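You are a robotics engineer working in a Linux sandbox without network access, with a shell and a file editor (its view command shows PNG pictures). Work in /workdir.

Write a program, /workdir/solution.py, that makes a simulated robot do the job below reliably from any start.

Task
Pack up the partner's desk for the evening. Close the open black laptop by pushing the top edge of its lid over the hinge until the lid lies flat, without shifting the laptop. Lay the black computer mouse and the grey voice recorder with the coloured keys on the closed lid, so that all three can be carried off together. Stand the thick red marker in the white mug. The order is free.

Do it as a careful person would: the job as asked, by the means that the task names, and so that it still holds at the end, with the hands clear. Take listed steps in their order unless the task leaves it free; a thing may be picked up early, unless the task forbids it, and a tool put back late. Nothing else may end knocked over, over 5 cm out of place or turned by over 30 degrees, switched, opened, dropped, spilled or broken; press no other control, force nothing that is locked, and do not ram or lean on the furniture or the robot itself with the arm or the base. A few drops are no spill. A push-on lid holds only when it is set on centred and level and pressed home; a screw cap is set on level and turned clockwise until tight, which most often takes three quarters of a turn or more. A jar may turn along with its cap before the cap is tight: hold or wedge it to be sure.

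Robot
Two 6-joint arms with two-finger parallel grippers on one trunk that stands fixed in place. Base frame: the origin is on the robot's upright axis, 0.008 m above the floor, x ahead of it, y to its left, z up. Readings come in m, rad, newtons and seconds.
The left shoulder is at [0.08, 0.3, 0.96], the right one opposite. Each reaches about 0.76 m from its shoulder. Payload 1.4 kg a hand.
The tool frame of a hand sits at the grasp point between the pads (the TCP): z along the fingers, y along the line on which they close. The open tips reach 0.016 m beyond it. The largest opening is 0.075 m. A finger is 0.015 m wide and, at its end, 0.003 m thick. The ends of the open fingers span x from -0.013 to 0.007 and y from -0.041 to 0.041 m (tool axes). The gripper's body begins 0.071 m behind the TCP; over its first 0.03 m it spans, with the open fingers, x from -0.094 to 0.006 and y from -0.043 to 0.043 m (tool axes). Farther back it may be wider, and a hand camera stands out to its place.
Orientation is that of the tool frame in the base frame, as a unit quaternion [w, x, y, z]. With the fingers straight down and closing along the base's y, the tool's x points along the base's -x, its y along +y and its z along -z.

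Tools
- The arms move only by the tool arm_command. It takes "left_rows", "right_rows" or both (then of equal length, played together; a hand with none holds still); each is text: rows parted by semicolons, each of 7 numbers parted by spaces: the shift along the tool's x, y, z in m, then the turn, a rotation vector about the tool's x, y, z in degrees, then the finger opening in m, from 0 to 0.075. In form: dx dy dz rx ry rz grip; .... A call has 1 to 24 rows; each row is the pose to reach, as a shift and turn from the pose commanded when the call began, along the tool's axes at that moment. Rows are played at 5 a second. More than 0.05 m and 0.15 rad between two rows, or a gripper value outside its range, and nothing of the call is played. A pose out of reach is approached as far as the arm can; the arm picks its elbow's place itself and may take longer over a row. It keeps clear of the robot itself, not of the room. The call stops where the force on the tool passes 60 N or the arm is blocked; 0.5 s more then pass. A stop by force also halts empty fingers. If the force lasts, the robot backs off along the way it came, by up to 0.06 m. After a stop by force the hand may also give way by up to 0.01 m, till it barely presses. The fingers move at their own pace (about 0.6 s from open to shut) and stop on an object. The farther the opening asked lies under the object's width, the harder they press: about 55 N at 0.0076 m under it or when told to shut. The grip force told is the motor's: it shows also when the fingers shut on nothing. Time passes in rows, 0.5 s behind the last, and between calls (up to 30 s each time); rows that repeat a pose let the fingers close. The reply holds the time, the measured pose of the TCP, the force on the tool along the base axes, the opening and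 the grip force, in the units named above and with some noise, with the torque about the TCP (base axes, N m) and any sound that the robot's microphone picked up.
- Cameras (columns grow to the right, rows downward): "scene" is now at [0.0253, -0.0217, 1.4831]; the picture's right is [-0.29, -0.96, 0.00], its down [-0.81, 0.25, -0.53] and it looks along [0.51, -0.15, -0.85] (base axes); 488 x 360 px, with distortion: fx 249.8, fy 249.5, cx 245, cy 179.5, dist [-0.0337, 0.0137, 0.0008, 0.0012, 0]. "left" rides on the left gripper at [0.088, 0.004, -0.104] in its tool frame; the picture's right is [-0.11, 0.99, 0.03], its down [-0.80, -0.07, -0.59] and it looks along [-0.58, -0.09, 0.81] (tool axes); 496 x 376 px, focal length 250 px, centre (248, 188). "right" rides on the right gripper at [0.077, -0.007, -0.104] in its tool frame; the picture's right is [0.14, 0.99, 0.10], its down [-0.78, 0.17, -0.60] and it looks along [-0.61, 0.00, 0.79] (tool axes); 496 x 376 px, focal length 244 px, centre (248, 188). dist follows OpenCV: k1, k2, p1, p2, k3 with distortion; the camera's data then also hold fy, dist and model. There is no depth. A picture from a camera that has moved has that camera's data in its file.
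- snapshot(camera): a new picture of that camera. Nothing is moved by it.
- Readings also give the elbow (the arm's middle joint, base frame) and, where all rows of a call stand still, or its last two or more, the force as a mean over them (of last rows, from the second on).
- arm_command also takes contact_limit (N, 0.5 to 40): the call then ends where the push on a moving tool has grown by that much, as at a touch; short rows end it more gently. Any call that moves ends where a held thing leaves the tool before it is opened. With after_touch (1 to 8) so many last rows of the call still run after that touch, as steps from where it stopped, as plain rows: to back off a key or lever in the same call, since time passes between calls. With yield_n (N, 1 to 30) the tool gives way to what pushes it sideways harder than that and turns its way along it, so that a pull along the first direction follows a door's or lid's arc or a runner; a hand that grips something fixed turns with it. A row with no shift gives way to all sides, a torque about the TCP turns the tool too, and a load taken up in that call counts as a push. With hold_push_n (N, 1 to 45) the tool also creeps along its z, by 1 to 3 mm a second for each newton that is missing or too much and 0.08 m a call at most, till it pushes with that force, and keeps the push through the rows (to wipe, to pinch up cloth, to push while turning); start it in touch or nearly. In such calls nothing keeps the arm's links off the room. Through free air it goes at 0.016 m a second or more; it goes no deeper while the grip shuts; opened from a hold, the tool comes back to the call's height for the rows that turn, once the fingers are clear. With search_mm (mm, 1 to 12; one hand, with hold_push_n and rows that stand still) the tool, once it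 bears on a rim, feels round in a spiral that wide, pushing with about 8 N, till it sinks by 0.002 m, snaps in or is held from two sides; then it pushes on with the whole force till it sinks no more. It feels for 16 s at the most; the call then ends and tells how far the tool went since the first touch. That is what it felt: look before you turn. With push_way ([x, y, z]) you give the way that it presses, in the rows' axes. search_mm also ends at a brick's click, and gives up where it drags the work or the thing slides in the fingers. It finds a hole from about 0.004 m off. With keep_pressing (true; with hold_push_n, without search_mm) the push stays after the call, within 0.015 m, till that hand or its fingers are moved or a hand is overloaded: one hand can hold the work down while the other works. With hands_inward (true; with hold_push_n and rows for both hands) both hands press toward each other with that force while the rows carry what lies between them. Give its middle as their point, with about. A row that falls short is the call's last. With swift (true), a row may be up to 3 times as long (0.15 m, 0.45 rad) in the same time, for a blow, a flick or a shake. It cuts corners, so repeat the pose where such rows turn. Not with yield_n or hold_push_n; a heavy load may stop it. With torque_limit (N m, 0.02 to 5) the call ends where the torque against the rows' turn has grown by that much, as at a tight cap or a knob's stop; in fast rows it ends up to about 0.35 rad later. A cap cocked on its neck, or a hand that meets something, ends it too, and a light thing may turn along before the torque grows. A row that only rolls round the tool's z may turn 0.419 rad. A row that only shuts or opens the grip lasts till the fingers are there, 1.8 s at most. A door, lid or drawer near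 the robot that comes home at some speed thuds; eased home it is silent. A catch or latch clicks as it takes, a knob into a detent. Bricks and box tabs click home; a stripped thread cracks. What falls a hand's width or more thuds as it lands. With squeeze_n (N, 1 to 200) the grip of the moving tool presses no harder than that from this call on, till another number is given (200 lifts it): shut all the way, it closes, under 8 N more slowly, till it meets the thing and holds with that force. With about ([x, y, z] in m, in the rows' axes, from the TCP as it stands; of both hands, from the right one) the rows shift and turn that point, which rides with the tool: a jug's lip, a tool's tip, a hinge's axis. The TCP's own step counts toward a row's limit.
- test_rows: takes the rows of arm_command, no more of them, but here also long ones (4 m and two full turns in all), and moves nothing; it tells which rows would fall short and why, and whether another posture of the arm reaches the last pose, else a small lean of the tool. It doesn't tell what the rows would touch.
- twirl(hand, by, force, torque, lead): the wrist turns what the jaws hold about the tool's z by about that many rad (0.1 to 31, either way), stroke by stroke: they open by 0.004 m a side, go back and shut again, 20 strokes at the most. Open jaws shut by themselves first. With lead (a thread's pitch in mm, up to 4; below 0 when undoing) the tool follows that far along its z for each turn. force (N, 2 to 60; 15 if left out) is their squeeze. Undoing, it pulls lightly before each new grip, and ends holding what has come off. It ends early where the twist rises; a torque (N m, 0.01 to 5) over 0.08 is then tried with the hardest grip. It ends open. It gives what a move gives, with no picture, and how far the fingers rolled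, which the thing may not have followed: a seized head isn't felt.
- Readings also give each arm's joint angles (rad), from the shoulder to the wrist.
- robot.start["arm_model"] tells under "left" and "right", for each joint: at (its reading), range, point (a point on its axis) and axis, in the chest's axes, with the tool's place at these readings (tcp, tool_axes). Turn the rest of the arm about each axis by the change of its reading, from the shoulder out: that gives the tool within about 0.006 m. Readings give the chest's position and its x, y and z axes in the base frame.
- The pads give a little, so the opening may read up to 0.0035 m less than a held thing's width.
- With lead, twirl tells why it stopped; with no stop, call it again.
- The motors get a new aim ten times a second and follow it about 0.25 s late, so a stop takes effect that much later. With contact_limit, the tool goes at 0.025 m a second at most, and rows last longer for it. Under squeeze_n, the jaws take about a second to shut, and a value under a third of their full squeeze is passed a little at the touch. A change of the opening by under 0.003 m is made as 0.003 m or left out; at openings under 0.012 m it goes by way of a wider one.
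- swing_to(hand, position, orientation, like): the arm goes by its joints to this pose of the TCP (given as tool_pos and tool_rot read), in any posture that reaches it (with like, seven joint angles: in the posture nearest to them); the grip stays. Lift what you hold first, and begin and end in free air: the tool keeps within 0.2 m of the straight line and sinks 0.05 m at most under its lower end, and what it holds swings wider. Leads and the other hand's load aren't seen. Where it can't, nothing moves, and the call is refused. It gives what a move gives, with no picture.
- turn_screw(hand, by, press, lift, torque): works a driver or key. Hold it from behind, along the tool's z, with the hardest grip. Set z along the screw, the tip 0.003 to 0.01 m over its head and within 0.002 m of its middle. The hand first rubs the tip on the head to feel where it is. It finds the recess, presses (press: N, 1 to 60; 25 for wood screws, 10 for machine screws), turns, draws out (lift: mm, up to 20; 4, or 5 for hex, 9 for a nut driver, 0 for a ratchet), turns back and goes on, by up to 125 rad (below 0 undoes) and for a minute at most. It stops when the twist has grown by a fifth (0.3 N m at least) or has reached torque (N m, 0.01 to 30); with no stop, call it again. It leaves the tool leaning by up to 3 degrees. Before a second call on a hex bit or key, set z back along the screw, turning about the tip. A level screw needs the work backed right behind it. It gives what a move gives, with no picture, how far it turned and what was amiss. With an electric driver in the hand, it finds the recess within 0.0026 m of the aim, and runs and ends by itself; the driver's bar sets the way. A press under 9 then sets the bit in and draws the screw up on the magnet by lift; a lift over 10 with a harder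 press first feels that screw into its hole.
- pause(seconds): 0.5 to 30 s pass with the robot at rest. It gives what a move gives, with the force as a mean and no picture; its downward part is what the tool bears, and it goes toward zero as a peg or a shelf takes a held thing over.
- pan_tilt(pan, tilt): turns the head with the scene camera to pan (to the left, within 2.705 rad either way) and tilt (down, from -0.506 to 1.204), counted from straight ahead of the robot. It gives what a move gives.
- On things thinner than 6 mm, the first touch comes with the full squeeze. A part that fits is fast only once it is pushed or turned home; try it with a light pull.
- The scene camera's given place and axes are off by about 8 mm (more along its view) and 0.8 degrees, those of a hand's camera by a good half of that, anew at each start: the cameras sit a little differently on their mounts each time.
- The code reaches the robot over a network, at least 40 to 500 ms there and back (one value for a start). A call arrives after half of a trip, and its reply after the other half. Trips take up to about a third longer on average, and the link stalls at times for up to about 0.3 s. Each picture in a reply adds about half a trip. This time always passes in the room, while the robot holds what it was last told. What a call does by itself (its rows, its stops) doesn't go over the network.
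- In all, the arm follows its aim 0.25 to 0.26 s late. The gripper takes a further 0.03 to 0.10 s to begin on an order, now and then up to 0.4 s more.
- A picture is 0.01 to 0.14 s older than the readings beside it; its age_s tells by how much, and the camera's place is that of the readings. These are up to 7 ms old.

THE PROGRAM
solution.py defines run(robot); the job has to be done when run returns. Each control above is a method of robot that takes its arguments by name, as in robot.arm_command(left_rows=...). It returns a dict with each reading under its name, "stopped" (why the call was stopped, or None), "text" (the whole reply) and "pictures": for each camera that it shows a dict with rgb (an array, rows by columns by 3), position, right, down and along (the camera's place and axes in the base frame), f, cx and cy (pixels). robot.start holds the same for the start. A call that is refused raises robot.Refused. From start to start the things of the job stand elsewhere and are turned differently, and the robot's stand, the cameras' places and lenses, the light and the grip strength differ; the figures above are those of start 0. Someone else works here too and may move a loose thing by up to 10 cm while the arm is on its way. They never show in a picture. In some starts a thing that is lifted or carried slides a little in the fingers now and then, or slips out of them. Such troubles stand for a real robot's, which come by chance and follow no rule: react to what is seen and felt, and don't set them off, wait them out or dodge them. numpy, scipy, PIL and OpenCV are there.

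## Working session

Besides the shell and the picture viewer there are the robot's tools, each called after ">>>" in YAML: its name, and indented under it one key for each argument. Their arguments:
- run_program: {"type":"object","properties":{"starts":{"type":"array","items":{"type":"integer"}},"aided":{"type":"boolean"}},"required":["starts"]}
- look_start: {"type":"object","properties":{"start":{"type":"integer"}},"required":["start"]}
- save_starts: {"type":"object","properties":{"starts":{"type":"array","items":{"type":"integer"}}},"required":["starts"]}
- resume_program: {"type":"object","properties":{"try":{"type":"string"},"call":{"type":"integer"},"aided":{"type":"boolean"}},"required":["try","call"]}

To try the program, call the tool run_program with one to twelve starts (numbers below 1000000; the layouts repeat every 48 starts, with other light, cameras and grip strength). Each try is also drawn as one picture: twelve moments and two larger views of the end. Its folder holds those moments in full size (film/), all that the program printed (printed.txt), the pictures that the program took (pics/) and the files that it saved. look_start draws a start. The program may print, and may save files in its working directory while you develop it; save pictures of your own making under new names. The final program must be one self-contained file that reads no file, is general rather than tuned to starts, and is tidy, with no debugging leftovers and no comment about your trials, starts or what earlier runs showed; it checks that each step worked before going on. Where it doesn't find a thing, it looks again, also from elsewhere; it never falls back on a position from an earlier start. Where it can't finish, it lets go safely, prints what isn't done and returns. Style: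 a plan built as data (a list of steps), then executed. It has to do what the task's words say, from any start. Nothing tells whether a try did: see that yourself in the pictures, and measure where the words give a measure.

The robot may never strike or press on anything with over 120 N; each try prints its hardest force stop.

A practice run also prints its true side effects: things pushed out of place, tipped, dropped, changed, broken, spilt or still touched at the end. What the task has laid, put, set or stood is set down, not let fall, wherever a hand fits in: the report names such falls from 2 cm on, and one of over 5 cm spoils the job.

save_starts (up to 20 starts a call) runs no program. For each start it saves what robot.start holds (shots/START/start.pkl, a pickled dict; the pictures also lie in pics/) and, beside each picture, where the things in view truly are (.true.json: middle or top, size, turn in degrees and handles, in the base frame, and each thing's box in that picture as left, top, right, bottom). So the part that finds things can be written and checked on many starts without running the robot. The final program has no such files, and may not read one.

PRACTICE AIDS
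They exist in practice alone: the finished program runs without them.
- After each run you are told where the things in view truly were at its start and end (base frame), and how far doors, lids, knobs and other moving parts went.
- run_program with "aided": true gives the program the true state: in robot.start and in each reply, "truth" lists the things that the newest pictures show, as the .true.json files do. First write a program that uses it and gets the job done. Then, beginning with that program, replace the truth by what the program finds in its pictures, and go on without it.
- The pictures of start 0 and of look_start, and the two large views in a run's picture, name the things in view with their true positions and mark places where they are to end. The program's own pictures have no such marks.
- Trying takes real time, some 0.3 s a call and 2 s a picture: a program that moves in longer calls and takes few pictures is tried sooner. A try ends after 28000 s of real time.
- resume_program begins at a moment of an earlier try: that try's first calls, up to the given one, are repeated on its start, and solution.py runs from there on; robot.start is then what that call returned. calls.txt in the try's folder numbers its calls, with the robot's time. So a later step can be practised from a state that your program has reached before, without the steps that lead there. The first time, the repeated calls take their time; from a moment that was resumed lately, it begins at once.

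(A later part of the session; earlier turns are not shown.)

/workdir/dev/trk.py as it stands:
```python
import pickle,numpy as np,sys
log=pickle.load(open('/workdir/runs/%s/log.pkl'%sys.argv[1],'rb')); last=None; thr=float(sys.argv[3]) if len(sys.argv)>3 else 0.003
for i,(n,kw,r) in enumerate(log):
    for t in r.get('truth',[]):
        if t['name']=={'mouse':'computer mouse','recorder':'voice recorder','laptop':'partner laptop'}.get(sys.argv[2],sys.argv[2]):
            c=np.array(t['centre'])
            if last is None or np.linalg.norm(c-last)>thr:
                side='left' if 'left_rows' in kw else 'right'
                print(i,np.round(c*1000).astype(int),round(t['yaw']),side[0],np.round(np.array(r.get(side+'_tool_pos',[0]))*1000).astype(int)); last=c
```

```bash
cd /workdir/dev; cat parts/60_steps.py
```

```text
# ---------------------------------------------------------------- the steps


class Job:
    """The acts that the steps are made of, and the checks of their outcome."""

    def __init__(self, robot):
        self.arms = [Arm(robot, "left"), Arm(robot, "right")]
        self.arms[0].other, self.arms[1].other = self.arms[::-1]
        self.world = World()
        self.eyes = Eyes(robot, self.world)
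        self.troubles = (Setback, robot.Refused)
        self.desk_heights, self.lid_angles = [], []
        self.presses, self.searches = 0, 0
        self.held, self.missed = None, None
        self.by_top = True

    def attempt(self, act, *args):
        """Carries out an act and tells whether it went without trouble."""
        try:
            act(*args)
        except self.troubles as trouble:
            print("Setback:", trouble)
            return False
        return True

    def carry_out(self, step):
        for _ in range(step.tries):
            if step.check(self, *step.args) or step.needs and not step.needs(self):
                return
            DEBUG('STEP', step.words)
            self.attempt(step.act, self, *step.args)
            self.attempt(self.let_go)
            self.attempt(self.look_round)

    def move(self, arm, posture):
        if self.held and self.held[0].arm is arm:
            grasp, thing = self.held
            arm.follow(route(self.world, arm, posture, grasp.load(thing), [thing.name]), pace=0.025)
        else:
            arm.follow(route(self.world, arm, posture))

    def travel(self, arm, pos, rot):
        self.move(arm, arm.within_reach(pos, rot))

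    def park(self, arm):
        if np.abs(arm.aim - arm.rest).max() > 0.1 and not self.attempt(self.move, arm, arm.rest):
            arm.relax()
            arm.glide(0.02 * UP + way_out(self.world, arm))
            arm.glide(0.12 * UP)
            self.move(arm, arm.rest)

    def look_round(self):
        for arm in sorted(self.arms, key=lambda arm: -arm.pos[2]):
            self.attempt(self.park, arm)
        self.eyes.survey()

    def take_over(self):
        for arm in self.arms:
            arm.anchor()

    def sees_laptop(self):
        return self.world.laptop is not None

    def touch_desk(self, arm):
        """Feels the desk's height, and shows the fingertips to the cameras to learn how these sit on their mounts."""
        touch = plan_touch(self.world, arm, self.eyes.head)
        if not touch:
            return
        pos, rot = touch
        arm.grip = 0.0
        self.travel(arm, pos + 0.06 * UP, rot)
        arm.settle(pos + 0.035 * UP, rot, 0.004)
        self.eyes.calibrate(arm.side, arm)
        if arm.sink(pos) > -0.035:
            self.desk_heights.append(carry(finger_points(0.0), arm.pos, arm.rot)[:, 2].min())
            DEBUG('desk', self.desk_heights[-1], TRUTH.get('mug', {}).get('foot_top_z'))
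        self.eyes.calibrate("scene", arm)
        arm.glide(0.06 * UP)
        self.park(arm)

    def feel_desk(self):
        for arm in self.arms:
            self.attempt(self.touch_desk, arm)
        self.world.desk = np.mean(self.desk_heights) if self.desk_heights else self.world.desk - 0.01

    def knows_desk(self):
        return bool(self.desk_heights)

    def hold_base(self, hold, push):
        """Presses the palm rest down, and back against the level push on the lid."""
        down = min(8 + 1.5 * push, hold.force)
        hold.arm.bear(hold.posture, -down * UP - min(0.6 * push, hold.grip * down) * heading(self.world.laptop.yaw))
        if np.linalg.norm((hold.arm.pos - hold.arm.kin.pose(hold.posture)[0])[:2]) > 0.03:
            raise Setback("the hand on the palm rest has slid")
        DEBUG('   held', np.round((hold.arm.pos - hold.arm.kin.pose(hold.posture)[0]) * 1000), np.round(hold.arm.push, 1))

    def leave_base(self, hold):
        arm = hold.arm
        arm.relax()
        arm.glide(0.03 * UP)
        arm.glide(way_out(self.world, arm))
        self.move(arm, arm.rest)

    def push_lid(self, push):
        """Takes the edge along its arc with just the force that it needs, to the arc's end or until it stands."""
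        arm, hold, laptop = push.arm, push.hold, self.world.laptop
        track, rots = arm.kin.pose(push.path)
        free = unit(arm.kin.pose(push.behind)[0] - track[0])
        arm.bear(push.path[0], -3 * free, pace=0.012)
        miss = np.clip(dot(arm.pos - track[0], free), -0.02, 0.035) * free[2]
        track += np.outer(np.clip(1 + (push.arc - laptop.angle) / 1.3, 0, 1), miss * UP)
        DEBUG('miss', miss)
        at, lead, need, met, stalls = 0, 0, 0.0, 0.0, 0
        for _ in range(70):
            goal, home = min(at + lead, len(track) - 1), push.arc[at] < 12 * DEG
            axes = laptop.lid_axes(push.arc[goal])
            astray = (arm.pos - track[at]) @ axes * [1, 1, 0]
            lean = min(push.leans[goal], 58 * DEG) * np.interp(astray[0], [-0.022, -0.012], [0, 1])
            inward = np.maximum((need + 2.5) * np.tan([0.9 * lean, lean]), 25 * (lean - 38 * DEG))
            if np.linalg.norm(astray) > 0.055:
                raise Setback("the fingers slipped off the lid")
            back_on_track = axes.T @ arm.stiffness @ axes @ (np.clip(astray, -0.006, 0.006) - astray)
            force = axes @ (np.clip(back_on_track, -6, 6) * [1, 1, 0] - [inward[0], 0.0, need + 2.5])
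            ahead = dot(force, heading(laptop.yaw))
            if hold and abs(ahead - met) > 3:
                met = ahead
                self.hold_base(hold, met)
            before = arm.pos
            arm.bear(arm.within_reach(before + track[goal] - track[at], rots[goal]), force,
                     (inward[0] - inward[1]) * axes[:, 0], pace=0.006 if home else 0.02)
            stalls = stalls + 1 if dot(before - arm.pos, axes[:, 2]) < 0.0025 else 0
            need = max(-dot(arm.push, axes[:, 2]), need + 2.0 if stalls else 0.0)
            if not home and need > max(6 - dot(arm.push, axes[:, 2]), 16):
                self.push_harder(arm, unit(force - (inward[1] - inward[0]) * axes[:, 0]), -axes[:, 2])
                need, stalls = 12.0, 0
            reached = np.linalg.norm(track - arm.pos, axis=1).argmin()
            at, lead = reached, int(np.clip(reached - at - 1, 1, 4))
            laptop.angle = push.arc[at]
            DEBUG('   lid', round(push.arc[at] / DEG), np.round(astray[:2] * 1000), np.round(arm.push @ axes), stalls, TRUTH.get('partner laptop lid', {}).get('now'))
            if hold and at >= len(track) - 3 or home and stalls >= 3 and need > 12 or need > 34:
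                self.presses += home
                return

    @staticmethod
    def push_harder(arm, way, onward):
        """Takes a stiff lid some way onward under the robot's force control, with a push that grows bit by bit."""
        start = arm.pos
        try:
            for force in np.minimum(dot(arm.push, way) + 4 * np.arange(1, 9), 44.0):
                arm.press(force * way)
                DEBUG('   harder', round(force), np.round((arm.pos - start) * 1000), arm.reply[arm.side + '_force'], TRUTH.get('partner laptop lid', {}).get('now'))
                if np.linalg.norm(arm.pos - start) > 0.05:
                    break
        finally:
            arm.anchor()
        if dot(arm.pos - start, onward) < 0.005:
            raise Setback("the lid does not give")

    def leave_lid(self, push):
        arm, hold = push.arm, push.hold
        arm.relax()
        arm.glide(0.03 * unit(UP + self.world.laptop.lid_axes(self.world.laptop.angle)[:, 2]))
        arm.glide(0.04 * UP)
        self.move(arm, arm.rest)
        if hold:
            self.leave_base(hold)

    def shut_lid(self):
        """Pushes the lid on; with the base held while there is room for that, and more warily after a poor push."""
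        self.lid_angles.append(self.world.laptop.angle)
        push = plan_shutting(self.world, self.arms, min(np.sum(np.diff(self.lid_angles) > -15 * DEG), 2))
        arm, hold = push.arm, push.hold
        DEBUG('plan', arm.side, push.cost, hold and np.round([hold.force, hold.until / DEG, hold.grip], 2))
        arm.grip = 0.0
        self.move(arm, push.above)
        try:
            if hold:
                pos, rot = hold.arm.kin.pose(hold.posture)
                hold.arm.grip = 0.0
                self.travel(hold.arm, pos + 0.03 * UP, rot)
                hold.arm.settle(pos + 0.025 * UP, rot, 0.004)
                hold.arm.glide(-0.025 * UP)
                self.hold_base(hold, 0.0)
            arm.follow([push.behind], pace=0.02)
            self.push_lid(push)
        finally:
            self.leave_lid(push)

    def is_shut(self):
        return self.world.laptop is not None and self.world.laptop.angle < min(self.presses, 2) * 4 * DEG

    def find(self, name):
        """A thing as it was seen just now; if the head missed it, the hands' cameras look for it from elsewhere."""
        things = self.world.things
        near = [things[name]] if name in things else list(things.values()) or [self.world.laptop]
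        for arm in self.arms:
            if name in self.world.unseen:
                spiral = 0.06 * np.sqrt(self.searches) * heading(2.4 * self.searches)
                self.searches += 1
                arm.grip = 0.0
                self.move(arm, plan_lookout(self.world, arm, np.mean([thing.foot for thing in near], axis=0) + spiral))
                self.eyes.search(arm, name)
                self.park(arm)
        if name in self.world.unseen:
            raise Setback(f"the {name} is not to be seen")
        self.searches = 0
        return self.world.things[name]

    def line_up(self, grasp, thing):
        """Brings the open hand down before a thing, looking at each stage; gives the thing as last seen."""
        arm, seen = grasp.arm, thing
        arm.set_grip(OPENINGS[thing.name])
        for stage, height in enumerate([0.05, 0.025, 0.012]):
            lift = height + (0.015 if grasp.on_top else thing.size[2])
            pos, rot = grasp.on(seen)
            pos = pos + vantage(self.world, grasp, thing, lift)
            if stage == 0:
                self.travel(arm, pos, rot)
            arm.settle(pos, rot, 0.003)
            before, seen = seen, self.eyes.inspect(arm, thing)
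            if stage and np.linalg.norm(seen.foot - before.foot) > 0.018:
                raise Setback(f"the {thing.name} is no longer where it was seen")
        return seen

    def choose_grasp(self, thing, planner):
        """The planner's grasp; or a drag, of each kind in turn, for a thing that is out of grasp or was just missed."""
        drags = [partial(plan_drag, on_top=on_top) for on_top in (self.by_top, not self.by_top)]
        for plan in drags + [planner] if thing.name == self.missed else [planner] + drags:
            grasp = plan(self.world, self.arms, thing)
            if grasp:
                self.by_top = not grasp.on_top
                DEBUG('grasp', grasp.arm.side, 'tilt %.0f lean %.0f' % (np.degrees(np.arctan2(grasp.rot[0, 2], -grasp.rot[2, 2])), np.degrees(np.arcsin(grasp.rot[1, 2]))), grasp.foot)
                return grasp
        raise Setback(f"the {thing.name} is out of reach")

    @staticmethod
    def drag(grasp, thing):
        arm, shift = grasp.arm, grasp.foot - thing.foot
        arm.glide(np.linalg.solve(arm.stiffness, -3.0 * UP) if grasp.on_top else 0.012 * UP)
        arm.set_grip(0.0)
        arm.glide(shift + 0.018 * unit(shift), pace=0.008)
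        if not grasp.on_top:
            arm.sink(arm.pos)
            arm.set_grip(OPEN)
        arm.rise(hover_height(thing))

    def take(self, name, planner):
        """Lifts a thing and gives the grasp; gives None if the thing was only drawn nearer."""
        thing = self.find(name)
        grasp = self.choose_grasp(thing, planner)
        arm, (pos, rot) = grasp.arm, grasp.on(self.line_up(grasp, thing))
        if grasp.on_top:
            arm.set_grip(0.0)
        arm.settle(pos + (0.018 if grasp.on_top else thing.size[2] + 0.004) * UP, rot, 0.0015, 3)
        self.missed = None if grasp.drags else name
        height = arm.sink(pos)
        DEBUG('down', height)
        if height > 0.017 or grasp.on_top and height < -0.6 * thing.size[2]:
            raise Setback(f"the fingers did not come down on the {name} as meant")
        if grasp.drags:
            return self.drag(grasp, thing)
        arm.glide(0.008 * UP)
        self.held = grasp, thing
        arm.set_grip(0.0)
        DEBUG('grip', arm.width, np.round((arm.pos - pos) * 1000, 1))
        if not self.grips(arm, name):
            self.release(OPENINGS[name])
            arm.rise(hover_height(thing))
            raise Setback(f"the fingers did not close on the sides of the {name}")
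        self.missed = None
        arm.rise(0.03)
        return grasp

    @staticmethod
    def grips(arm, name):
        return abs(arm.width - SIZES[name][1]) < 0.009

    def check_hold(self):
        grasp, thing = self.held
        if not self.grips(grasp.arm, thing.name):
            raise Setback(f"the {thing.name} has slipped from the fingers")

    def release(self, opening):
        grasp, _ = self.held
        self.held = None
        grasp.arm.set_grip(opening)

    def set_down(self, pos, rot):
        grasp, thing = self.held
        self.travel(grasp.arm, pos + (0.028 + DROOP) * UP, rot)
        grasp.arm.settle(pos + 0.022 * UP, rot, 0.006, 1)
        self.check_hold()
        height = grasp.arm.sink(pos)
        DEBUG('set down', height, grasp.arm.width)
        self.release(OPENINGS[thing.name])
        grasp.arm.rise(hover_height(thing))

    def let_go(self):
        """Puts a thing that is still held back where it was taken from, or else on whatever lies below."""
        if self.held and self.grips(self.held[0].arm, self.held[1].name):
            self.attempt(self.set_down, *self.held[0].on(self.held[1]))
        if self.held:
            grasp, thing = self.held
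            if self.grips(grasp.arm, thing.name):
                self.attempt(grasp.arm.sink, np.r_[grasp.arm.pos[:2], grasp.on(thing)[0][2]])
            self.release(OPENINGS[thing.name])
            grasp.arm.rise(hover_height(thing))

    def lay_on_lid(self, name):
        grasp = self.take(name, plan_transfer)
        if grasp:
            self.set_down(*grasp.tool(grasp.foot, frame(grasp.yaw)))
            self.world.things[name] = replace(self.world.things[name], foot=grasp.foot, yaw=grasp.yaw - grasp.end * np.pi)

    def is_on_lid(self, name):
        thing = self.world.things.get(name)
        return bool(thing) and self.world.is_raised(thing) and self.world.laptop.margin(thing.outline()).min() > -0.012

    def aim_marker(self, grasp, marker):
        """Brings the marker near the mug and looks at both; gives the tool's pose for standing it in there."""
        arm, world, radius = grasp.arm, self.world, 0.058
        for _ in range(4):
            mug = world.things["mug"]
            feet, axes, _ = standing_poses(mug, marker)
            costs = standing_costs(world, arm, marker, grasp.pos[None], grasp.rot[None])
            if not np.isfinite(costs).any():
                raise Setback("the mug is out of reach with the marker held this way")
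            pos, rot = grasp.tool(feet[costs.argmin()], axes[costs.argmin()])
            near = pos + OVER_MUG + standoff(world, arm, pos + OVER_MUG, rot, self.eyes.head, radius)
            self.travel(arm, near + 0.015 * UP, rot)
            arm.settle(near, rot, 0.004)
            self.check_hold()
            view = self.eyes.look("scene")
            seen = find_mug(view, world)
            if not seen:
                radius += 0.04
                continue
            world.things["mug"] = seen
            if np.linalg.norm(seen.foot - mug.foot) < 0.015:
                rod = (marker.size * [[0.0, 0.0, 0.5], [-0.47, 0.0, 0.5]] - grasp.pos) @ grasp.rot
                root, tip = carry(rod, arm.pos, arm.rot)
                plain = in_sight(*arm.spheres(arm.angles, arm.width), self.eyes.head, tip) > 0.01
                seen_tip = find_tip(view, "red", root, tip, 0.042) if plain else None
                DEBUG('mug', REPORT(World(things={'mug': seen}, unseen=set())), np.round((near - pos - OVER_MUG) * 1000), 'tip', plain, None if seen_tip is None else np.round((seen_tip - tip) * 1000))
                return pos + seen.foot - mug.foot + (0.0 if seen_tip is None else 0.8 * (tip - seen_tip)), rot
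        raise Setback("the mug is no longer where it was seen")

    def stand_marker(self):
        self.find("mug")
        grasp = self.take("marker", plan_marker_grasp)
        if not grasp:
            return
        arm = grasp.arm
        for _ in range(3):
            pos, rot = self.aim_marker(*self.held)
            arm.glide(pos + OVER_MUG - arm.pos)
            arm.settle(pos + OVER_MUG, rot, 0.003)
            height = arm.sink(pos, 0.03)
            DEBUG('in mug', height, arm.width)
            if height < 0.035:
                self.release(0.035)
                self.world.things["marker"] = upright_marker(self.world.things["mug"])
                arm.glide(0.06 * unit(UP - rot[:, 2]))
                return
            arm.glide(pos + OVER_MUG + 0.02 * UP - arm.kin.pose(arm.aim)[0])
        raise Setback("the marker did not go into the mug")

    def is_in_mug(self):
        marker = self.world.things.get("marker")
        return bool(marker) and marker.size[2] > marker.size[0]


@dataclass
class Step:
    """An act that is tried until its check holds, provided that what it needs is given."""

    words: str
    act: Callable
    check: Callable
    args: tuple = ()
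    needs: Callable = None
    tries: int = 5


PLAN = [
    Step("find the laptop", Job.take_over, Job.sees_laptop, tries=2),
    Step("feel the desk's height", Job.feel_desk, Job.knows_desk, needs=Job.sees_laptop, tries=2),
    Step("shut the laptop", Job.shut_lid, Job.is_shut, needs=Job.sees_laptop, tries=6),
    Step("lay the voice recorder on the lid", Job.lay_on_lid, Job.is_on_lid, ("recorder",), needs=Job.is_shut),
    Step("lay the mouse on the lid", Job.lay_on_lid, Job.is_on_lid, ("mouse",), needs=Job.is_shut),
    Step("stand the marker in the mug", Job.stand_marker, Job.is_in_mug, needs=Job.sees_laptop),
]


def run(robot):
    """Goes through the plan, then once more for whatever was left or has come undone."""
    job = Job(robot)
    for step in PLAN + PLAN:
        job.carry_out(step)
    undone = [step.words for step in PLAN if not step.check(job, *step.args)]
    print("Not done: " + "; ".join(undone) if undone else "The desk is packed up.")
```

```bash
cd /workdir; cut -c1-170 runs/040_start63/debug.txt | sed -n '120,420p' | grep -v "cand\|snap\|red in" | head -190; cat runs/040_start63/printed.txt | head -20
```

```text
  #    lid 0 [-14.  -5.] [  3.   1. -20.] 2 1.5
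  #    lid 0 [-15.  -5.] [  3.   1. -20.] 3 1.3
  # survey L(6,-4,3|1 a0.0/1.3) rec(1,-2,3|-3) mug(0,-1,3|32) mar(1,-6,3|1) mou(3,-2,3|-9)
  # STEP lay the voice recorder on the lid
  # transfer cost 7.2351 pick 3.2877 best pick 3.2877
  # grasp left tilt -8 lean -12 [0.432  0.188  0.7546]
  # inspect recorder [0.45 0.27 0.17] [-7.1 -0.4 -7.1] 0.0 rec(-6,-3,-4|-3)
  # inspect recorder [0.4  0.25 0.15] [-7.4 -0.8 -6.3] -0.6 rec(-6,-3,-4|-4)
  # inspect recorder [0.37 0.22 0.13] [-7.5 -1.2 -4. ] -0.3 rec(-6,-3,-1|-4)
  #    sink [ 0.1  0.5 20. ] 10
  #    sink [ 1.5  1.  13. ] 0
  #    sink [ 2.9 -0.3 10.9] 3
  #    sink [0.9 0.4 5.1] 0
  #    sink [ 0.5 -0.2 -0.6] 0
  #    sink [ 0.6 -0.2 -3.4] 0
  #    sink [ 0.6  0.1 -3.3] 5
  #    sink [ 0.6 -0.1 -3.5] 10
  # down -0.0035
  # grip 0.0571 [ 3.1 -2.5 -1.4]
  #    sink [-1.3 -0.5  9.8] 0
  #    sink [-0.7  0.9  6. ] 0
  #    sink [-0.7  0.4  5.7] 5
  #    sink [0.2 0.3 5.7] 10
  #    sink [0.2 0.4 5.4] 14
  # set down 0.0054 0.0565
  # survey L(7,-4,3|1 a0.0/1.3) rec(1,-4,3|7) mug(-1,-1,3|32) mar(0,-5,3|2) mou(2,-2,3|-1)
  # STEP lay the voice recorder on the lid
  # transfer cost 1.4738 pick 0.8721 best pick 0.0
  # grasp right tilt 38 lean 0 [ 0.6289 -0.0825  0.7786]
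  # inspect recorder [0.6  0.21 0.18] [ 0.4 11.2 17.8] -3.1 rec(1,7,20|4)
  # inspect recorder [0.59 0.29 0.21] [-0.5 13.8 15.7] -4.0 rec(1,10,18|3)
  # inspect recorder [0.57 0.25 0.2 ] [ 0.3 12.6 16.1] -4.4 rec(1,9,19|3)
  #    sink [-1.5 -0.8  9.7] 0
  #    sink [1.5 2.5 9.9] 5
  #    sink [1.4 2.3 6.6] 0
  #    sink [-2.  -1.6 -8.9] 0
  #    sink [-2.1 -2.2 -9.8] 4
  #    sink [-0.3  0.1 -9. ] 10
  # down -0.009
  # grip 0.0556 [ 0.1 -0.5 -9.7]
  #    sink [ 1.7  0.6 21.1] 6
  #    sink [ 3.6  1.  18.7] 15
  #    sink [ 5.6  1.7 15.7] 21
  #    sink [ 5.   1.2 10. ] 0
  #    sink [5.6 1.8 8.6] 4
  #    sink [6.5 2.4 7. ] 7
  #    sink [7.5 3.7 5.6] 11
  #    sink [9.4 3.  5.4] 15
  # set down 0.0054 0.0556
  # survey L(6,-4,3|1 a0.0/1.2) rec(-13,-1,1|1) mug(1,-1,3|-8) mar(0,-7,3|2) mou(2,-2,3|-0) unseen {'recorder'}
  # STEP lay the mouse on the lid
  # drag cost -0.4225 2.2554 pitch 34 shift [-68. -18.] twist -6 True
  # grasp left tilt -26 lean -52 [0.613  0.1282 0.7546]
  # inspect mouse [0.36] [-6.8 11.2 -8.2] 1.6 mou(-5,9,-6|1)
  # inspect mouse [0.34] [-7.6 12.9 -6.1] 0.9 mou(-6,11,-3|0)
  # inspect mouse [0.31] [-6.8  8.7 -6.3] 1.2 mou(-5,7,-4|1)
  #    sink [-2.1  1.2  6.5] 0
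  #    sink [-2.4  2.3 -0.1] 0
  #    sink [0.2 1.2 0.3] 5
  #    sink [ 2.1  0.3 -0.2] 10
  # down -0.0002
  # survey L(7,-3,3|1 a0.0/1.2) rec(-13,-1,1|1) mug(-2,-1,3|32) mar(-1,-7,6|2) mou(1,-2,3|0) unseen {'recorder'}
  # STEP lay the mouse on the lid
  # drag cost 2.3238 1.5615 pitch 42 shift [-126.   34.] twist 25 False
  # grasp left tilt -45 lean -18 [0.5575 0.1801 0.7546]
  # inspect mouse [0.42] [ -6.8  12.2 -11.4] -4.0 mou(-6,11,-9|-4)
  # inspect mouse [0.39] [-11.9  17.6  -5.6] -0.9 mou(-11,16,-3|-1)
  # inspect mouse [0.42] [-7.9 12.3 -9.1] -5.0 mou(-7,11,-6|-5)
  #    sink [ 2.3 -2.1 38.1] 11
  #    sink [-0.4 -1.5 21.2] 0
  #    sink [ 1.7 -0.5 12.9] 0
  #    sink [ 1.2 -2.   9.7] 0
  #    sink [ 2.8 -0.9  6.2] 0
  #    sink [ 3.7 -1.3  3.7] 2
  #    sink [-2.1 -0.3 -6.9] 0
  #    sink [ -3.9   0.1 -14.8] 0
  #    sink [ -1.1  -0.1 -15.6] 4
  #    sink [  0.3  -1.2 -15.9] 9
  # down -0.0159
  #    sink [ 0.  -0.4 -0.4] 5
  #    sink [ 1.  -0.4 -0.9] 9
  #    sink [ 1.2 -0.8 -1.3] 14
  #    sink [ 3.  -2.6 -2. ] 18
  #    sink [ 5.4 -3.5 -2.6] 22
  #    sink [ 7.2 -4.2 -2.7] 27
  # survey L(6,-3,3|1 a0.0/1.2) rec(-13,-1,1|1) mug(-2,-2,3|32) mar(0,-7,6|1) mou(1,-1,10|1) unseen {'recorder'}
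  # STEP lay the mouse on the lid
  # drag cost -1.3992 0.7201 pitch 88 shift [15. 26.] twist -50 True
  # grasp left tilt -2 lean -2 [0.5599 0.1969 0.7546]
  # inspect mouse [0.58] [-0.7  7.  -0.9] -1.3 mou(0,6,9|0)
  # inspect mouse [0.54] [ 2.9  7.1 -0.8] 0.0 mou(4,6,9|1)
  # inspect mouse [0.53] [ 2.7  6.5 -1.7] -0.1 mou(4,5,8|1)
  #    sink [-0.8 -1.8 10.8] 0
  #    sink [-0.7 -0.   7.3] 0
  #    sink [ 0.  -1.2  5.2] 3
  #    sink [ 1.2 -0.8  3.3] 6
  #    sink [ 1.9 -1.8  0.5] 0
  #    sink [ 1.6 -0.9 -2.2] 2
  #    sink [ 5.4  0.6 -2.7] 7
  #    sink [ 7.9  0.9 -3.5] 11
  # down -0.0035
  # survey L(6,-3,3|1 a0.0/1.2) rec(-13,-1,1|1) mug(-2,-1,3|32) mar(-1,-8,6|1) mou(1,-1,10|-1) unseen {'recorder'}
  # STEP lay the mouse on the lid
  # drag cost 0.9724 0.5581 pitch 45 shift [ -8. -29.] twist 15 False
  # grasp left tilt -44 lean -11 [0.5541 0.1729 0.7546]
  # inspect mouse [0.51] [-5.7 13.  -8.6] 0.9 mou(-5,12,1|-0)
  # inspect mouse [0.49] [-6.3 14.  -8.7] 2.3 mou(-5,13,1|1)
  # inspect mouse [0.44] [-4.3 12.9 -8.9] 0.7 mou(-3,12,1|-0)
  #    sink [ 7.7 -0.4 43.3] 13
  #    sink [ 8.4 -0.7 29.2] 0
  #    sink [ 2.5 -0.5 17.1] 0
  #    sink [ 0.7 -0.8  9.2] 0
  #    sink [ 0.2 -0.8  3.5] 0
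  #    sink [-0.3 -0.1 -1.5] 0
  #    sink [-0.7  0.  -6.3] 0
  #    sink [ -1.   -0.6 -12. ] 0
  #    sink [ -0.9   0.5 -16.3] 0
  #    sink [ -0.7   0.  -16.7] 5
  #    sink [  0.5  -1.2 -17.2] 9
  # down -0.0172
  #    sink [ 0.  -0.1 -0.2] 5
  #    sink [ 0.2 -0.4 -0.4] 10
  #    sink [ 2.4 -1.9 -0.8] 14
  #    sink [ 4.4 -3.3 -1.1] 19
  #    sink [ 8.2 -5.5 -1.6] 23
  #    sink [10.6 -7.  -2. ] 28
  # survey L(7,-4,3|1 a0.0/1.2) rec(-13,-1,1|1) mug(-1,-1,3|32) mar(-1,-7,6|1) mou(2,-1,10|-1) unseen {'recorder'}
  # STEP lay the mouse on the lid
  # drag cost -1.2965 0.357 pitch 82 shift [-8. 29.] twist 43 True
  # grasp left tilt -5 lean -5 [0.5567 0.1776 0.7546]
  # inspect mouse [0.51] [-11.3   7.4   2.1] -5.1 mou(-9,6,12|-6)
  # inspect mouse [0.48] [-10.    2.8   3.9] -4.4 mou(-8,1,14|-5)
  # inspect mouse [0.46] [-9.1  2.4  3.3] -4.2 mou(-7,1,13|-5)
  #    sink [ 0.4 -0.7 12.4] 0
  #    sink [-0.8  0.1  6.5] 0
  #    sink [-0.3  0.2  0.5] 0
  #    sink [ 1.1 -0.3 -3.9] 0
  #    sink [ 1.1 -0.5 -8.7] 0
  #    sink [ 1.5 -0.8 -9.4] 4
  #    sink [  2.3  -1.4 -10. ] 9
  # down -0.01
  # survey L(6,-3,3|1 a0.0/1.2) rec(-13,-1,1|1) mug(-1,-1,3|32) mar(0,-7,6|1) mou(3,-1,10|-6) unseen {'recorder'}
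The desk is packed up.
```

```bash
cd /workdir/dev; cat parts/20_arm.py
```

```text
# ---------------------------------------------------------------- the arms

OPEN = 0.075
TIP = np.array([0.0, 0.0, 0.016])
FINGERS_DOWN = np.diag([-1.0, 1.0, -1.0])
FINGER_FRONT = 0.006
# Sections of a finger from its tip to its root: z, the x of its back, its thickness.
FINGER = np.array([[0.016, -0.006, 0.003], [0.0, -0.015, 0.007], [-0.02, -0.032, 0.012],
                   [-0.038, -0.058, 0.02], [-0.052, -0.094, 0.024], [-0.071, -0.094, 0.024]])
# The part of each joint's friction that is taken up in advance when the joint reverses (rad).
SLACK = np.array([0.003, 0.008, 0.008, 0.004, 0.004, 0.004])
# The most that the shoulder's aim may turn before the shoulder follows (rad).
MOST_PLAY = 0.05
# How far a rising tool hangs below its aim (m).
DROOP = 0.016
# The torque with which each joint pulls toward its aim (N m per rad).
STIFFNESS = np.array([80.0, 80.0, 80.0, 10.0, 10.0, 10.0])
# How far the tool may lag behind its aim before the arm counts as blocked (m, rad).
MOST_LAG, MOST_SWING = 0.205, 0.545


def finger_points(opening, sections=FINGER):
    return np.vstack([grid(np.linspace(back, FINGER_FRONT, 2 + int(-back / 0.035)),
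                           [-opening / 2 - thickness, opening / 2 + thickness], [z])
                      for z, back, thickness in sections])


class Arm:
    """One arm: its readings, the pose it was last told to take, its shape and its moves."""

    def __init__(self, robot, side):
        self.robot, self.side, self.reply, self.other = robot, side, robot.start, None
        self.kin = Kinematics(robot.start["arm_model"][side], np.array(robot.start["chest position"]))
        self.aim = self.angles
        self.way = np.zeros(6)
        self.grip = OPEN
        self.lens = self.rot.T @ (robot.start["pictures"][side]["position"] - self.pos)
        self.rest = np.array([0.7 * np.sign(self.kin.base[1]), -1.9, 1.85, 1.35, 0.0, 0.0])

    @property
    def pos(self):
        return np.array(self.reply[self.side + "_tool_pos"])

    @property
    def rot(self):
        return Rotation.from_quat(np.roll(self.reply[self.side + "_tool_rot"], -1)).as_matrix()

    @property
    def width(self):
        return self.reply[self.side + "_width"]

    @property
    def angles(self):
        return self.kin.solve(self.pos, self.rot)[0]

    @property
    def push(self):
        """The force with which the tool pushes, told by how far the joints lag behind their aim."""
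        levers = self.kin.levers(self.angles)[0] / (STIFFNESS * SLACK)[:, None]
        return np.linalg.lstsq(levers, (self.aim - self.angles) / SLACK, rcond=None)[0]

    @property
    def stiffness(self):
        """The force for each metre that the tool is kept from its aim."""
        levers = self.kin.levers(self.angles)[0]
        return np.linalg.inv(levers.T / STIFFNESS @ levers + 0.001 * np.eye(3))

    def spheres(self, angles, opening):
        """Middles and radii of spheres that cover the fingers, hand, camera, wrist and forearm."""
        pos, rot = self.kin.pose(angles)
        _, elbow, knuckle, wrist = np.moveaxis(self.kin.chain(angles), -2, 0)
        motor = np.array([self.kin.wrist_in_tool[0], 0.0, -0.12])
        camera = self.lens + [0.005, 0.0, -0.008]
        across = heading(angles[..., 0] + np.pi / 2)
        crest = wrist - 0.04 * np.cross(across, unit(wrist - knuckle))
        crook = elbow - 0.06 * np.cross(across, unit(knuckle - elbow))
        forearm = [crook + share * (knuckle - crook) for share in (0.25, 0.5, 0.75, 1.0)]
        parts = [(carry(finger_points(opening), pos, rot), 0.0),
                 (carry(grid([-0.09, -0.044, 0.002], [-0.04, 0.0, 0.04], [-0.075, -0.1]), pos, rot), 0.004),
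                 (carry(np.linspace(motor, camera, 6)[2:5], pos, rot), 0.005),
                 (carry(camera[None], pos, rot), 0.016),
                 (carry(motor[None], pos, rot), 0.032),
                 (np.stack([wrist, crest, elbow] + forearm, axis=-2), 0.04)]
        return (np.concatenate([points for points, _ in parts], axis=-2),
                np.concatenate([np.full(points.shape[-2], radius) for points, radius in parts]))

    def solids(self):
        """The hand and forearm as they stand, with a margin."""
        points, radii = self.spheres(self.angles, self.width)
        stout = radii > 0.01
        return [Solid(point, np.eye(3), radius * UP, radius)
                for point, radius in zip([self.pos, *points[stout]], np.r_[0.02, radii[stout]] + 0.02)]

    def most_force(self, angles, ways):
        """The greatest force that the joints can give along each way (last but one axis)."""
        levers, axes = self.kin.levers(angles)
        lags = ways @ np.swapaxes(levers, -1, -2) / STIFFNESS
        shift, swing = np.linalg.norm([lags @ levers, lags @ axes], axis=-1)
        room = np.where(lags > 0, (self.kin.high - angles)[..., None, :], (angles - self.kin.low)[..., None, :])
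        to_stop = (np.abs(lags) / np.maximum(room - 0.02, 0.001)).max(axis=-1)
        return np.minimum(1 / np.max([shift / MOST_LAG, swing / MOST_SWING, to_stop], axis=0), 36.0)

    def strain(self, pos, rot):
        """Angles for tool poses, and a cost that grows toward the ends of the reach and of the joints."""
        angles, spare = self.kin.solve(pos, rot)
        room = np.minimum(angles - self.kin.low, self.kin.high - angles)
        room[..., 4] -= 0.2
        return angles, 2 * shortfall(spare, 0.002, 0.025) + 2 * shortfall(room.min(axis=-1), 0.05, 0.25)

    def within_reach(self, pos, rot):
        """Angles for tool poses, each drawn in toward the shoulder as far as it needs."""
        for _ in range(3):
            angles, spare = self.kin.solve(pos, rot)
            pos = pos - heading(angles[..., 0]) * np.maximum(0.001 - spare, 0)[..., None]
        return np.clip(self.kin.solve(pos, rot)[0], self.kin.low + 0.02, self.kin.high - 0.02)

    def rows(self, postures):
        start, axes = self.kin.pose(self.aim)
        pos, rot = self.kin.pose(postures)
        table = np.column_stack([(pos - start) @ axes, turn_vector(axes.T @ rot) / DEG, np.full(len(pos), self.grip)])
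        return "; ".join(" ".join(f"{value:.5f}" for value in row) for row in table)

    def follow(self, postures, pace=0.04, **options):
        """Moves through the postures, by at most pace metres a row."""
        path = [self.aim]
        for posture in postures:
            pos, rot = self.kin.pose(np.linspace(path[-1], posture, 9))
            shift = 8 * np.linalg.norm(np.diff(pos, axis=0), axis=1).max()
            swing = 8 * np.linalg.norm(turn_vector(np.swapaxes(rot[:-1], 1, 2) @ rot[1:]), axis=1).max()
            count = 1 + int(max(shift / pace, swing / 0.11, np.abs(posture - path[-1]).max() / 0.18))
            path.extend(np.linspace(path[-1], posture, count + 1)[1:])
        for step in np.diff(path, axis=0):
            self.way = np.clip(self.way + step / SLACK, -1, 1)
        for part in np.array_split(path[1:], 1 + (len(path) - 2) // 24):
            self.reply = self.other.reply = self.robot.arm_command(**{self.side + "_rows": self.rows(part)}, **options)
            self.aim = part[-1]
            if self.reply["stopped"]:
                self.aim, self.other.aim = self.angles, self.other.angles
                raise Setback(self.reply["stopped"])
            if "out of reach" in self.reply["text"]:
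                self.anchor()
                if np.linalg.norm(self.kin.pose(part[-1])[0] - self.pos) > 0.04:
                    raise Setback(f"the {self.side} arm did not get to where it was sent")

    def glide(self, shift, pace=0.02):
        """Moves in a straight line."""
        pos, rot = self.kin.pose(self.aim)
        shares = np.linspace(0, 1, 2 + int(np.linalg.norm(shift) / pace))[1:]
        self.follow([self.within_reach(pos + share * shift, rot) for share in shares])

    def rise(self, height):
        """Goes straight up by so much from where the tool is, however far beyond it the aim lay."""
        self.glide((self.pos - self.kin.pose(self.aim)[0] + height + DROOP) * UP)

    def settle(self, pos, rot, tolerance=0.002, rounds=4):
        """Brings the measured pose to a pose nearby, against sag and friction."""
        goal = self.within_reach(pos, rot)
        pos, rot = self.kin.pose(goal)
        for _ in range(rounds):
            if np.linalg.norm(pos - self.pos) < tolerance and np.linalg.norm(turn_vector(rot.T @ self.rot)) < 0.02:
                return
            miss = goal - self.angles
            step = np.where(np.abs(miss) > 0.0015, miss + SLACK * (np.sign(miss) - self.way), 0.0)
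            self.follow([self.within_reach(*self.kin.pose(self.aim + step))], pace=0.015)

    def bear(self, posture, force, extra=0 * UP, pace=0.02):
        """Aims so that the tool pushes at the posture; what the arm cannot give is taken off the extra first."""
        forces = np.vstack([np.linspace(force + extra, force, 10), np.linspace(force, 0 * UP, 50)])
        pos, rot = self.kin.pose(posture + forces @ self.kin.levers(posture)[0].T / STIFFNESS)
        shift, swing = np.linalg.norm([pos - self.pos, turn_vector(self.rot.T @ rot)], axis=-1)
        for aim in self.within_reach(pos, rot)[(shift < MOST_LAG) & (swing < MOST_SWING)][::6]:
            if self.may_aim(aim):
                self.follow([aim], pace)
                return

    def press(self, force):
        """Lets the robot's force control push for a moment; the aim is then unknown until the arm is anchored."""
        way = unit(force) @ self.kin.pose(self.aim)[1]
        self.follow([self.aim] * 8, hold_push_n=float(np.linalg.norm(force)), push_way=way.tolist(), keep_pressing=True)

    def may_aim(self, posture):
        return "fall short" not in self.robot.test_rows(**{self.side + "_rows": self.rows(posture[None])})["text"]

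    def relax(self):
        self.follow([self.within_reach(self.pos, self.rot)])

    def set_grip(self, opening, **options):
        self.grip = opening
        self.follow([self.aim] * 3, **options)

    def anchor(self):
        """Gives the robot a known aim again, from which later rows count."""
        angles = self.within_reach(self.pos, self.rot)
        pos, rot = self.kin.pose(angles)
        try:
            self.reply = self.robot.swing_to(hand=self.side, position=pos.tolist(),
                                             orientation=np.roll(Rotation.from_matrix(rot).as_quat(), 1).tolist(),
                                             like=self.kin.to_readings(angles).tolist())
        except self.robot.Refused:
            pass
        self.aim = angles

    def sink(self, goal, near=0.004):
        """Goes down toward the goal and past it until the tool bears; gives its height over the goal.

        The tool bears where it lags by more than the joints' play; by less, if it is near and has been sinking freely.
        """
        lag, play = 0.0, MOST_PLAY * np.linalg.norm(goal - self.kin.base)
        least = play
        for _ in range(30):
            offset = self.pos - goal
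            if lag > np.interp(offset[2] - near, [0.0, 0.012], [least, play]) or offset[2] < -0.035:
                break
            step = np.clip(offset[2] - near - 0.006, 0.005, 0.012)
            self.glide(-0.6 * (lag < 0.003) * np.clip(offset, -0.008, 0.008) * (1 - UP) - step * UP)
            sunk = offset[2] - (self.pos - goal)[2]
            lag = lag + step - sunk if sunk < 0.55 * step else 0.0
            least = 0.008 if sunk > 0.8 * step else least
            DEBUG('   sink', np.round((self.pos - goal) * 1000, 1), round(lag * 1000))
        return (self.pos - goal)[2]
```

```bash
cd /workdir; cut -c1-170 runs/040_start63/debug.txt | grep -v "cand\|snap\|red in\|sink\|   lid\|held" | tail -32; ls runs/040_start63 runs/040_start63/film; cd dev; python3 trk.py 040_start63 mouse 2>&1 | head -40
```

```text
  # STEP stand the marker in the mug
  # marker cost 0.6614 pick 0.0491
  # grasp left tilt -7 lean 0 None
  # inspect marker [0.64] [3.2 5.1 9.9] -4.8 mar(3,-2,16|-4)
  # inspect marker [0.7] [ 6.   7.1 10.5] -4.8 mar(6,0,16|-4)
  # inspect marker [0.7] [ 8.2  6.6 10.5] -4.6 mar(8,0,16|-4)
  # down -0.0129
  # grip 0.0166 [ -4.    0.7 -13.4]
  # mug mug(-1,0,3|32) [0. 0. 0.] tip True [ 1. -0.  0.]
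  # in mug -0.0157 0.0166
  # survey L(6,-3,3|1 a0.0/1.2) rec(-13,-1,1|1) mug(-1,-2,3|32) mar(14,8,-4|-80) mou(2,-2,10|-1) unseen {'recorder'}
  # STEP lay the mouse on the lid
  # transfer cost 3.195 pick 0.0313 best pick 0.0313
  # grasp left tilt 7 lean 0 [0.504  0.14   0.7546]
  # inspect mouse [0.55] [-5.4 10.9 -0.4] -0.6 mou(-4,9,9|-2)
  # inspect mouse [0.5] [-2.3  7.8  0.6] -0.8 mou(-1,6,10|-2)
  # inspect mouse [0.46] [-1.9  7.2 -0.8] -1.2 mou(0,5,9|-2)
  # down -0.0046
  # grip 0.0596 [-1.3  0.5 -4.4]
  # set down -0.0051 0.0596
  # survey L(6,-4,3|1 a0.1/1.2) rec(-13,-1,1|1) mug(1,-3,3|32) mar(16,7,-4|-80) mou(1,-4,3|-0) unseen {'recorder'}
  # STEP lay the mouse on the lid
  # transfer cost 0.9343 pick 0.8479 best pick 0.0
  # grasp right tilt 45 lean 0 [ 0.6875 -0.247   0.7786]
  # inspect mouse [0.47] [-6.9 16.6 16.2] 0.7 mou(-6,12,19|0)
  # inspect mouse [0.42] [-7.8 16.2 13.3] 0.6 mou(-7,12,16|0)
  # inspect mouse [0.4] [-7.7 16.  12.4] 2.2 mou(-7,12,15|2)
  # down -0.0069
  # grip 0.0578 [ 2.4  2.6 -5.7]
  # set down 0.007 0.0578
  # survey L(7,-3,3|1 a0.0/1.2) rec(-13,-1,1|1) mug(0,-2,3|32) mar(15,8,-4|-80) mou(-7,-3,1|-7) unseen {'recorder'}
The desk is packed up.
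runs/040_start63:
calls.txt
debug.txt
film
film.png
fit_186_recorder.jpg
fit_188_recorder.jpg
fit_190_recorder.jpg
fit_222_recorder.jpg
fit_225_recorder.jpg
fit_229_recorder.jpg
fit_263_mouse.jpg
fit_265_mouse.jpg
fit_269_mouse.jpg
fit_293_mouse.jpg
fit_295_mouse.jpg
fit_297_mouse.jpg
fit_333_mouse.jpg
fit_336_mouse.jpg
fit_341_mouse.jpg
fit_370_mouse.jpg
fit_372_mouse.jpg
fit_374_mouse.jpg
fit_410_mouse.jpg
fit_413_mouse.jpg
fit_418_mouse.jpg
fit_446_marker.jpg
fit_450_marker.jpg
fit_452_marker.jpg
fit_505_mouse.jpg
fit_509_mouse.jpg
fit_512_mouse.jpg
fit_550_mouse.jpg
fit_552_mouse.jpg
fit_554_mouse.jpg
log.pkl
pics
printed.txt
solution.py

runs/040_start63/film:
00_0s.png
01_57s.png
02_125s.png
03_189s.png
04_310s.png
05_370s.png
06_445s.png
07_511s.png
08_584s.png
09_641s.png
10_690s.png
11_696s.png
0 [679 148 771] -156 r [ 398 -300  884]
280 [682 148 771] -157 l [578 136 760]
307 [679 144 771] -154 l [665 167 767]
313 [540 176 772] -152 l [530 203 758]
317 [543 176 772] -153 l [533 200 756]
319 [547 174 773] -153 l [537 198 755]
321 [544 172 771] -154 l [518 206 821]
352 [547 174 771] -154 l [552 169 803]
356 [570 201 771] -154 l [578 199 800]
357 [561 203 771] -154 l [560 212 865]
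391 [554 160 772] -152 l [545 182 759]
395 [558 157 773] -151 l [549 178 758]
396 [561 154 773] -152 l [553 176 757]
397 [564 153 773] -151 l [555 175 757]
399 [562 150 771] -147 l [532 177 822]
431 [563 177 771] -147 l [563 168 796]
432 [537 193 771] -147 l [533 187 861]
526 [532 192 804] -147 l [532 200 804]
527 [507 169 807] -93 l [500 172 807]
528 [506 147 810] -38 l [501 142 808]
529 [510 145 801] -37 l [504 141 799]
530 [513 144 795] -37 l [507 140 793]
531 [512 145 785] -37 l [506 140 782]
532 [511 145 781] -37 l [505 139 778]
533 [509 144 776] -37 l [503 139 773]
534 [510 144 772] -37 l [504 140 770]
537 [512 142 771] -36 l [509 136 770]
538 [507 145 771] -37 l [498 140 832]
567 [496 138 792] -38 r [494 148 802]
568 [616 -21 850] -54 r [617 -14 858]
569 [ 684 -249  837] -74 r [ 686 -248  843]
570 [ 683 -248  812] -73 r [ 686 -247  818]
571 [ 683 -248  802] -73 r [ 686 -246  808]
572 [ 684 -248  799] -73 r [ 687 -247  804]
574 [ 689 -248  799] -73 r [ 692 -248  804]
576 [ 692 -247  798] -73 r [ 694 -247  806]
```

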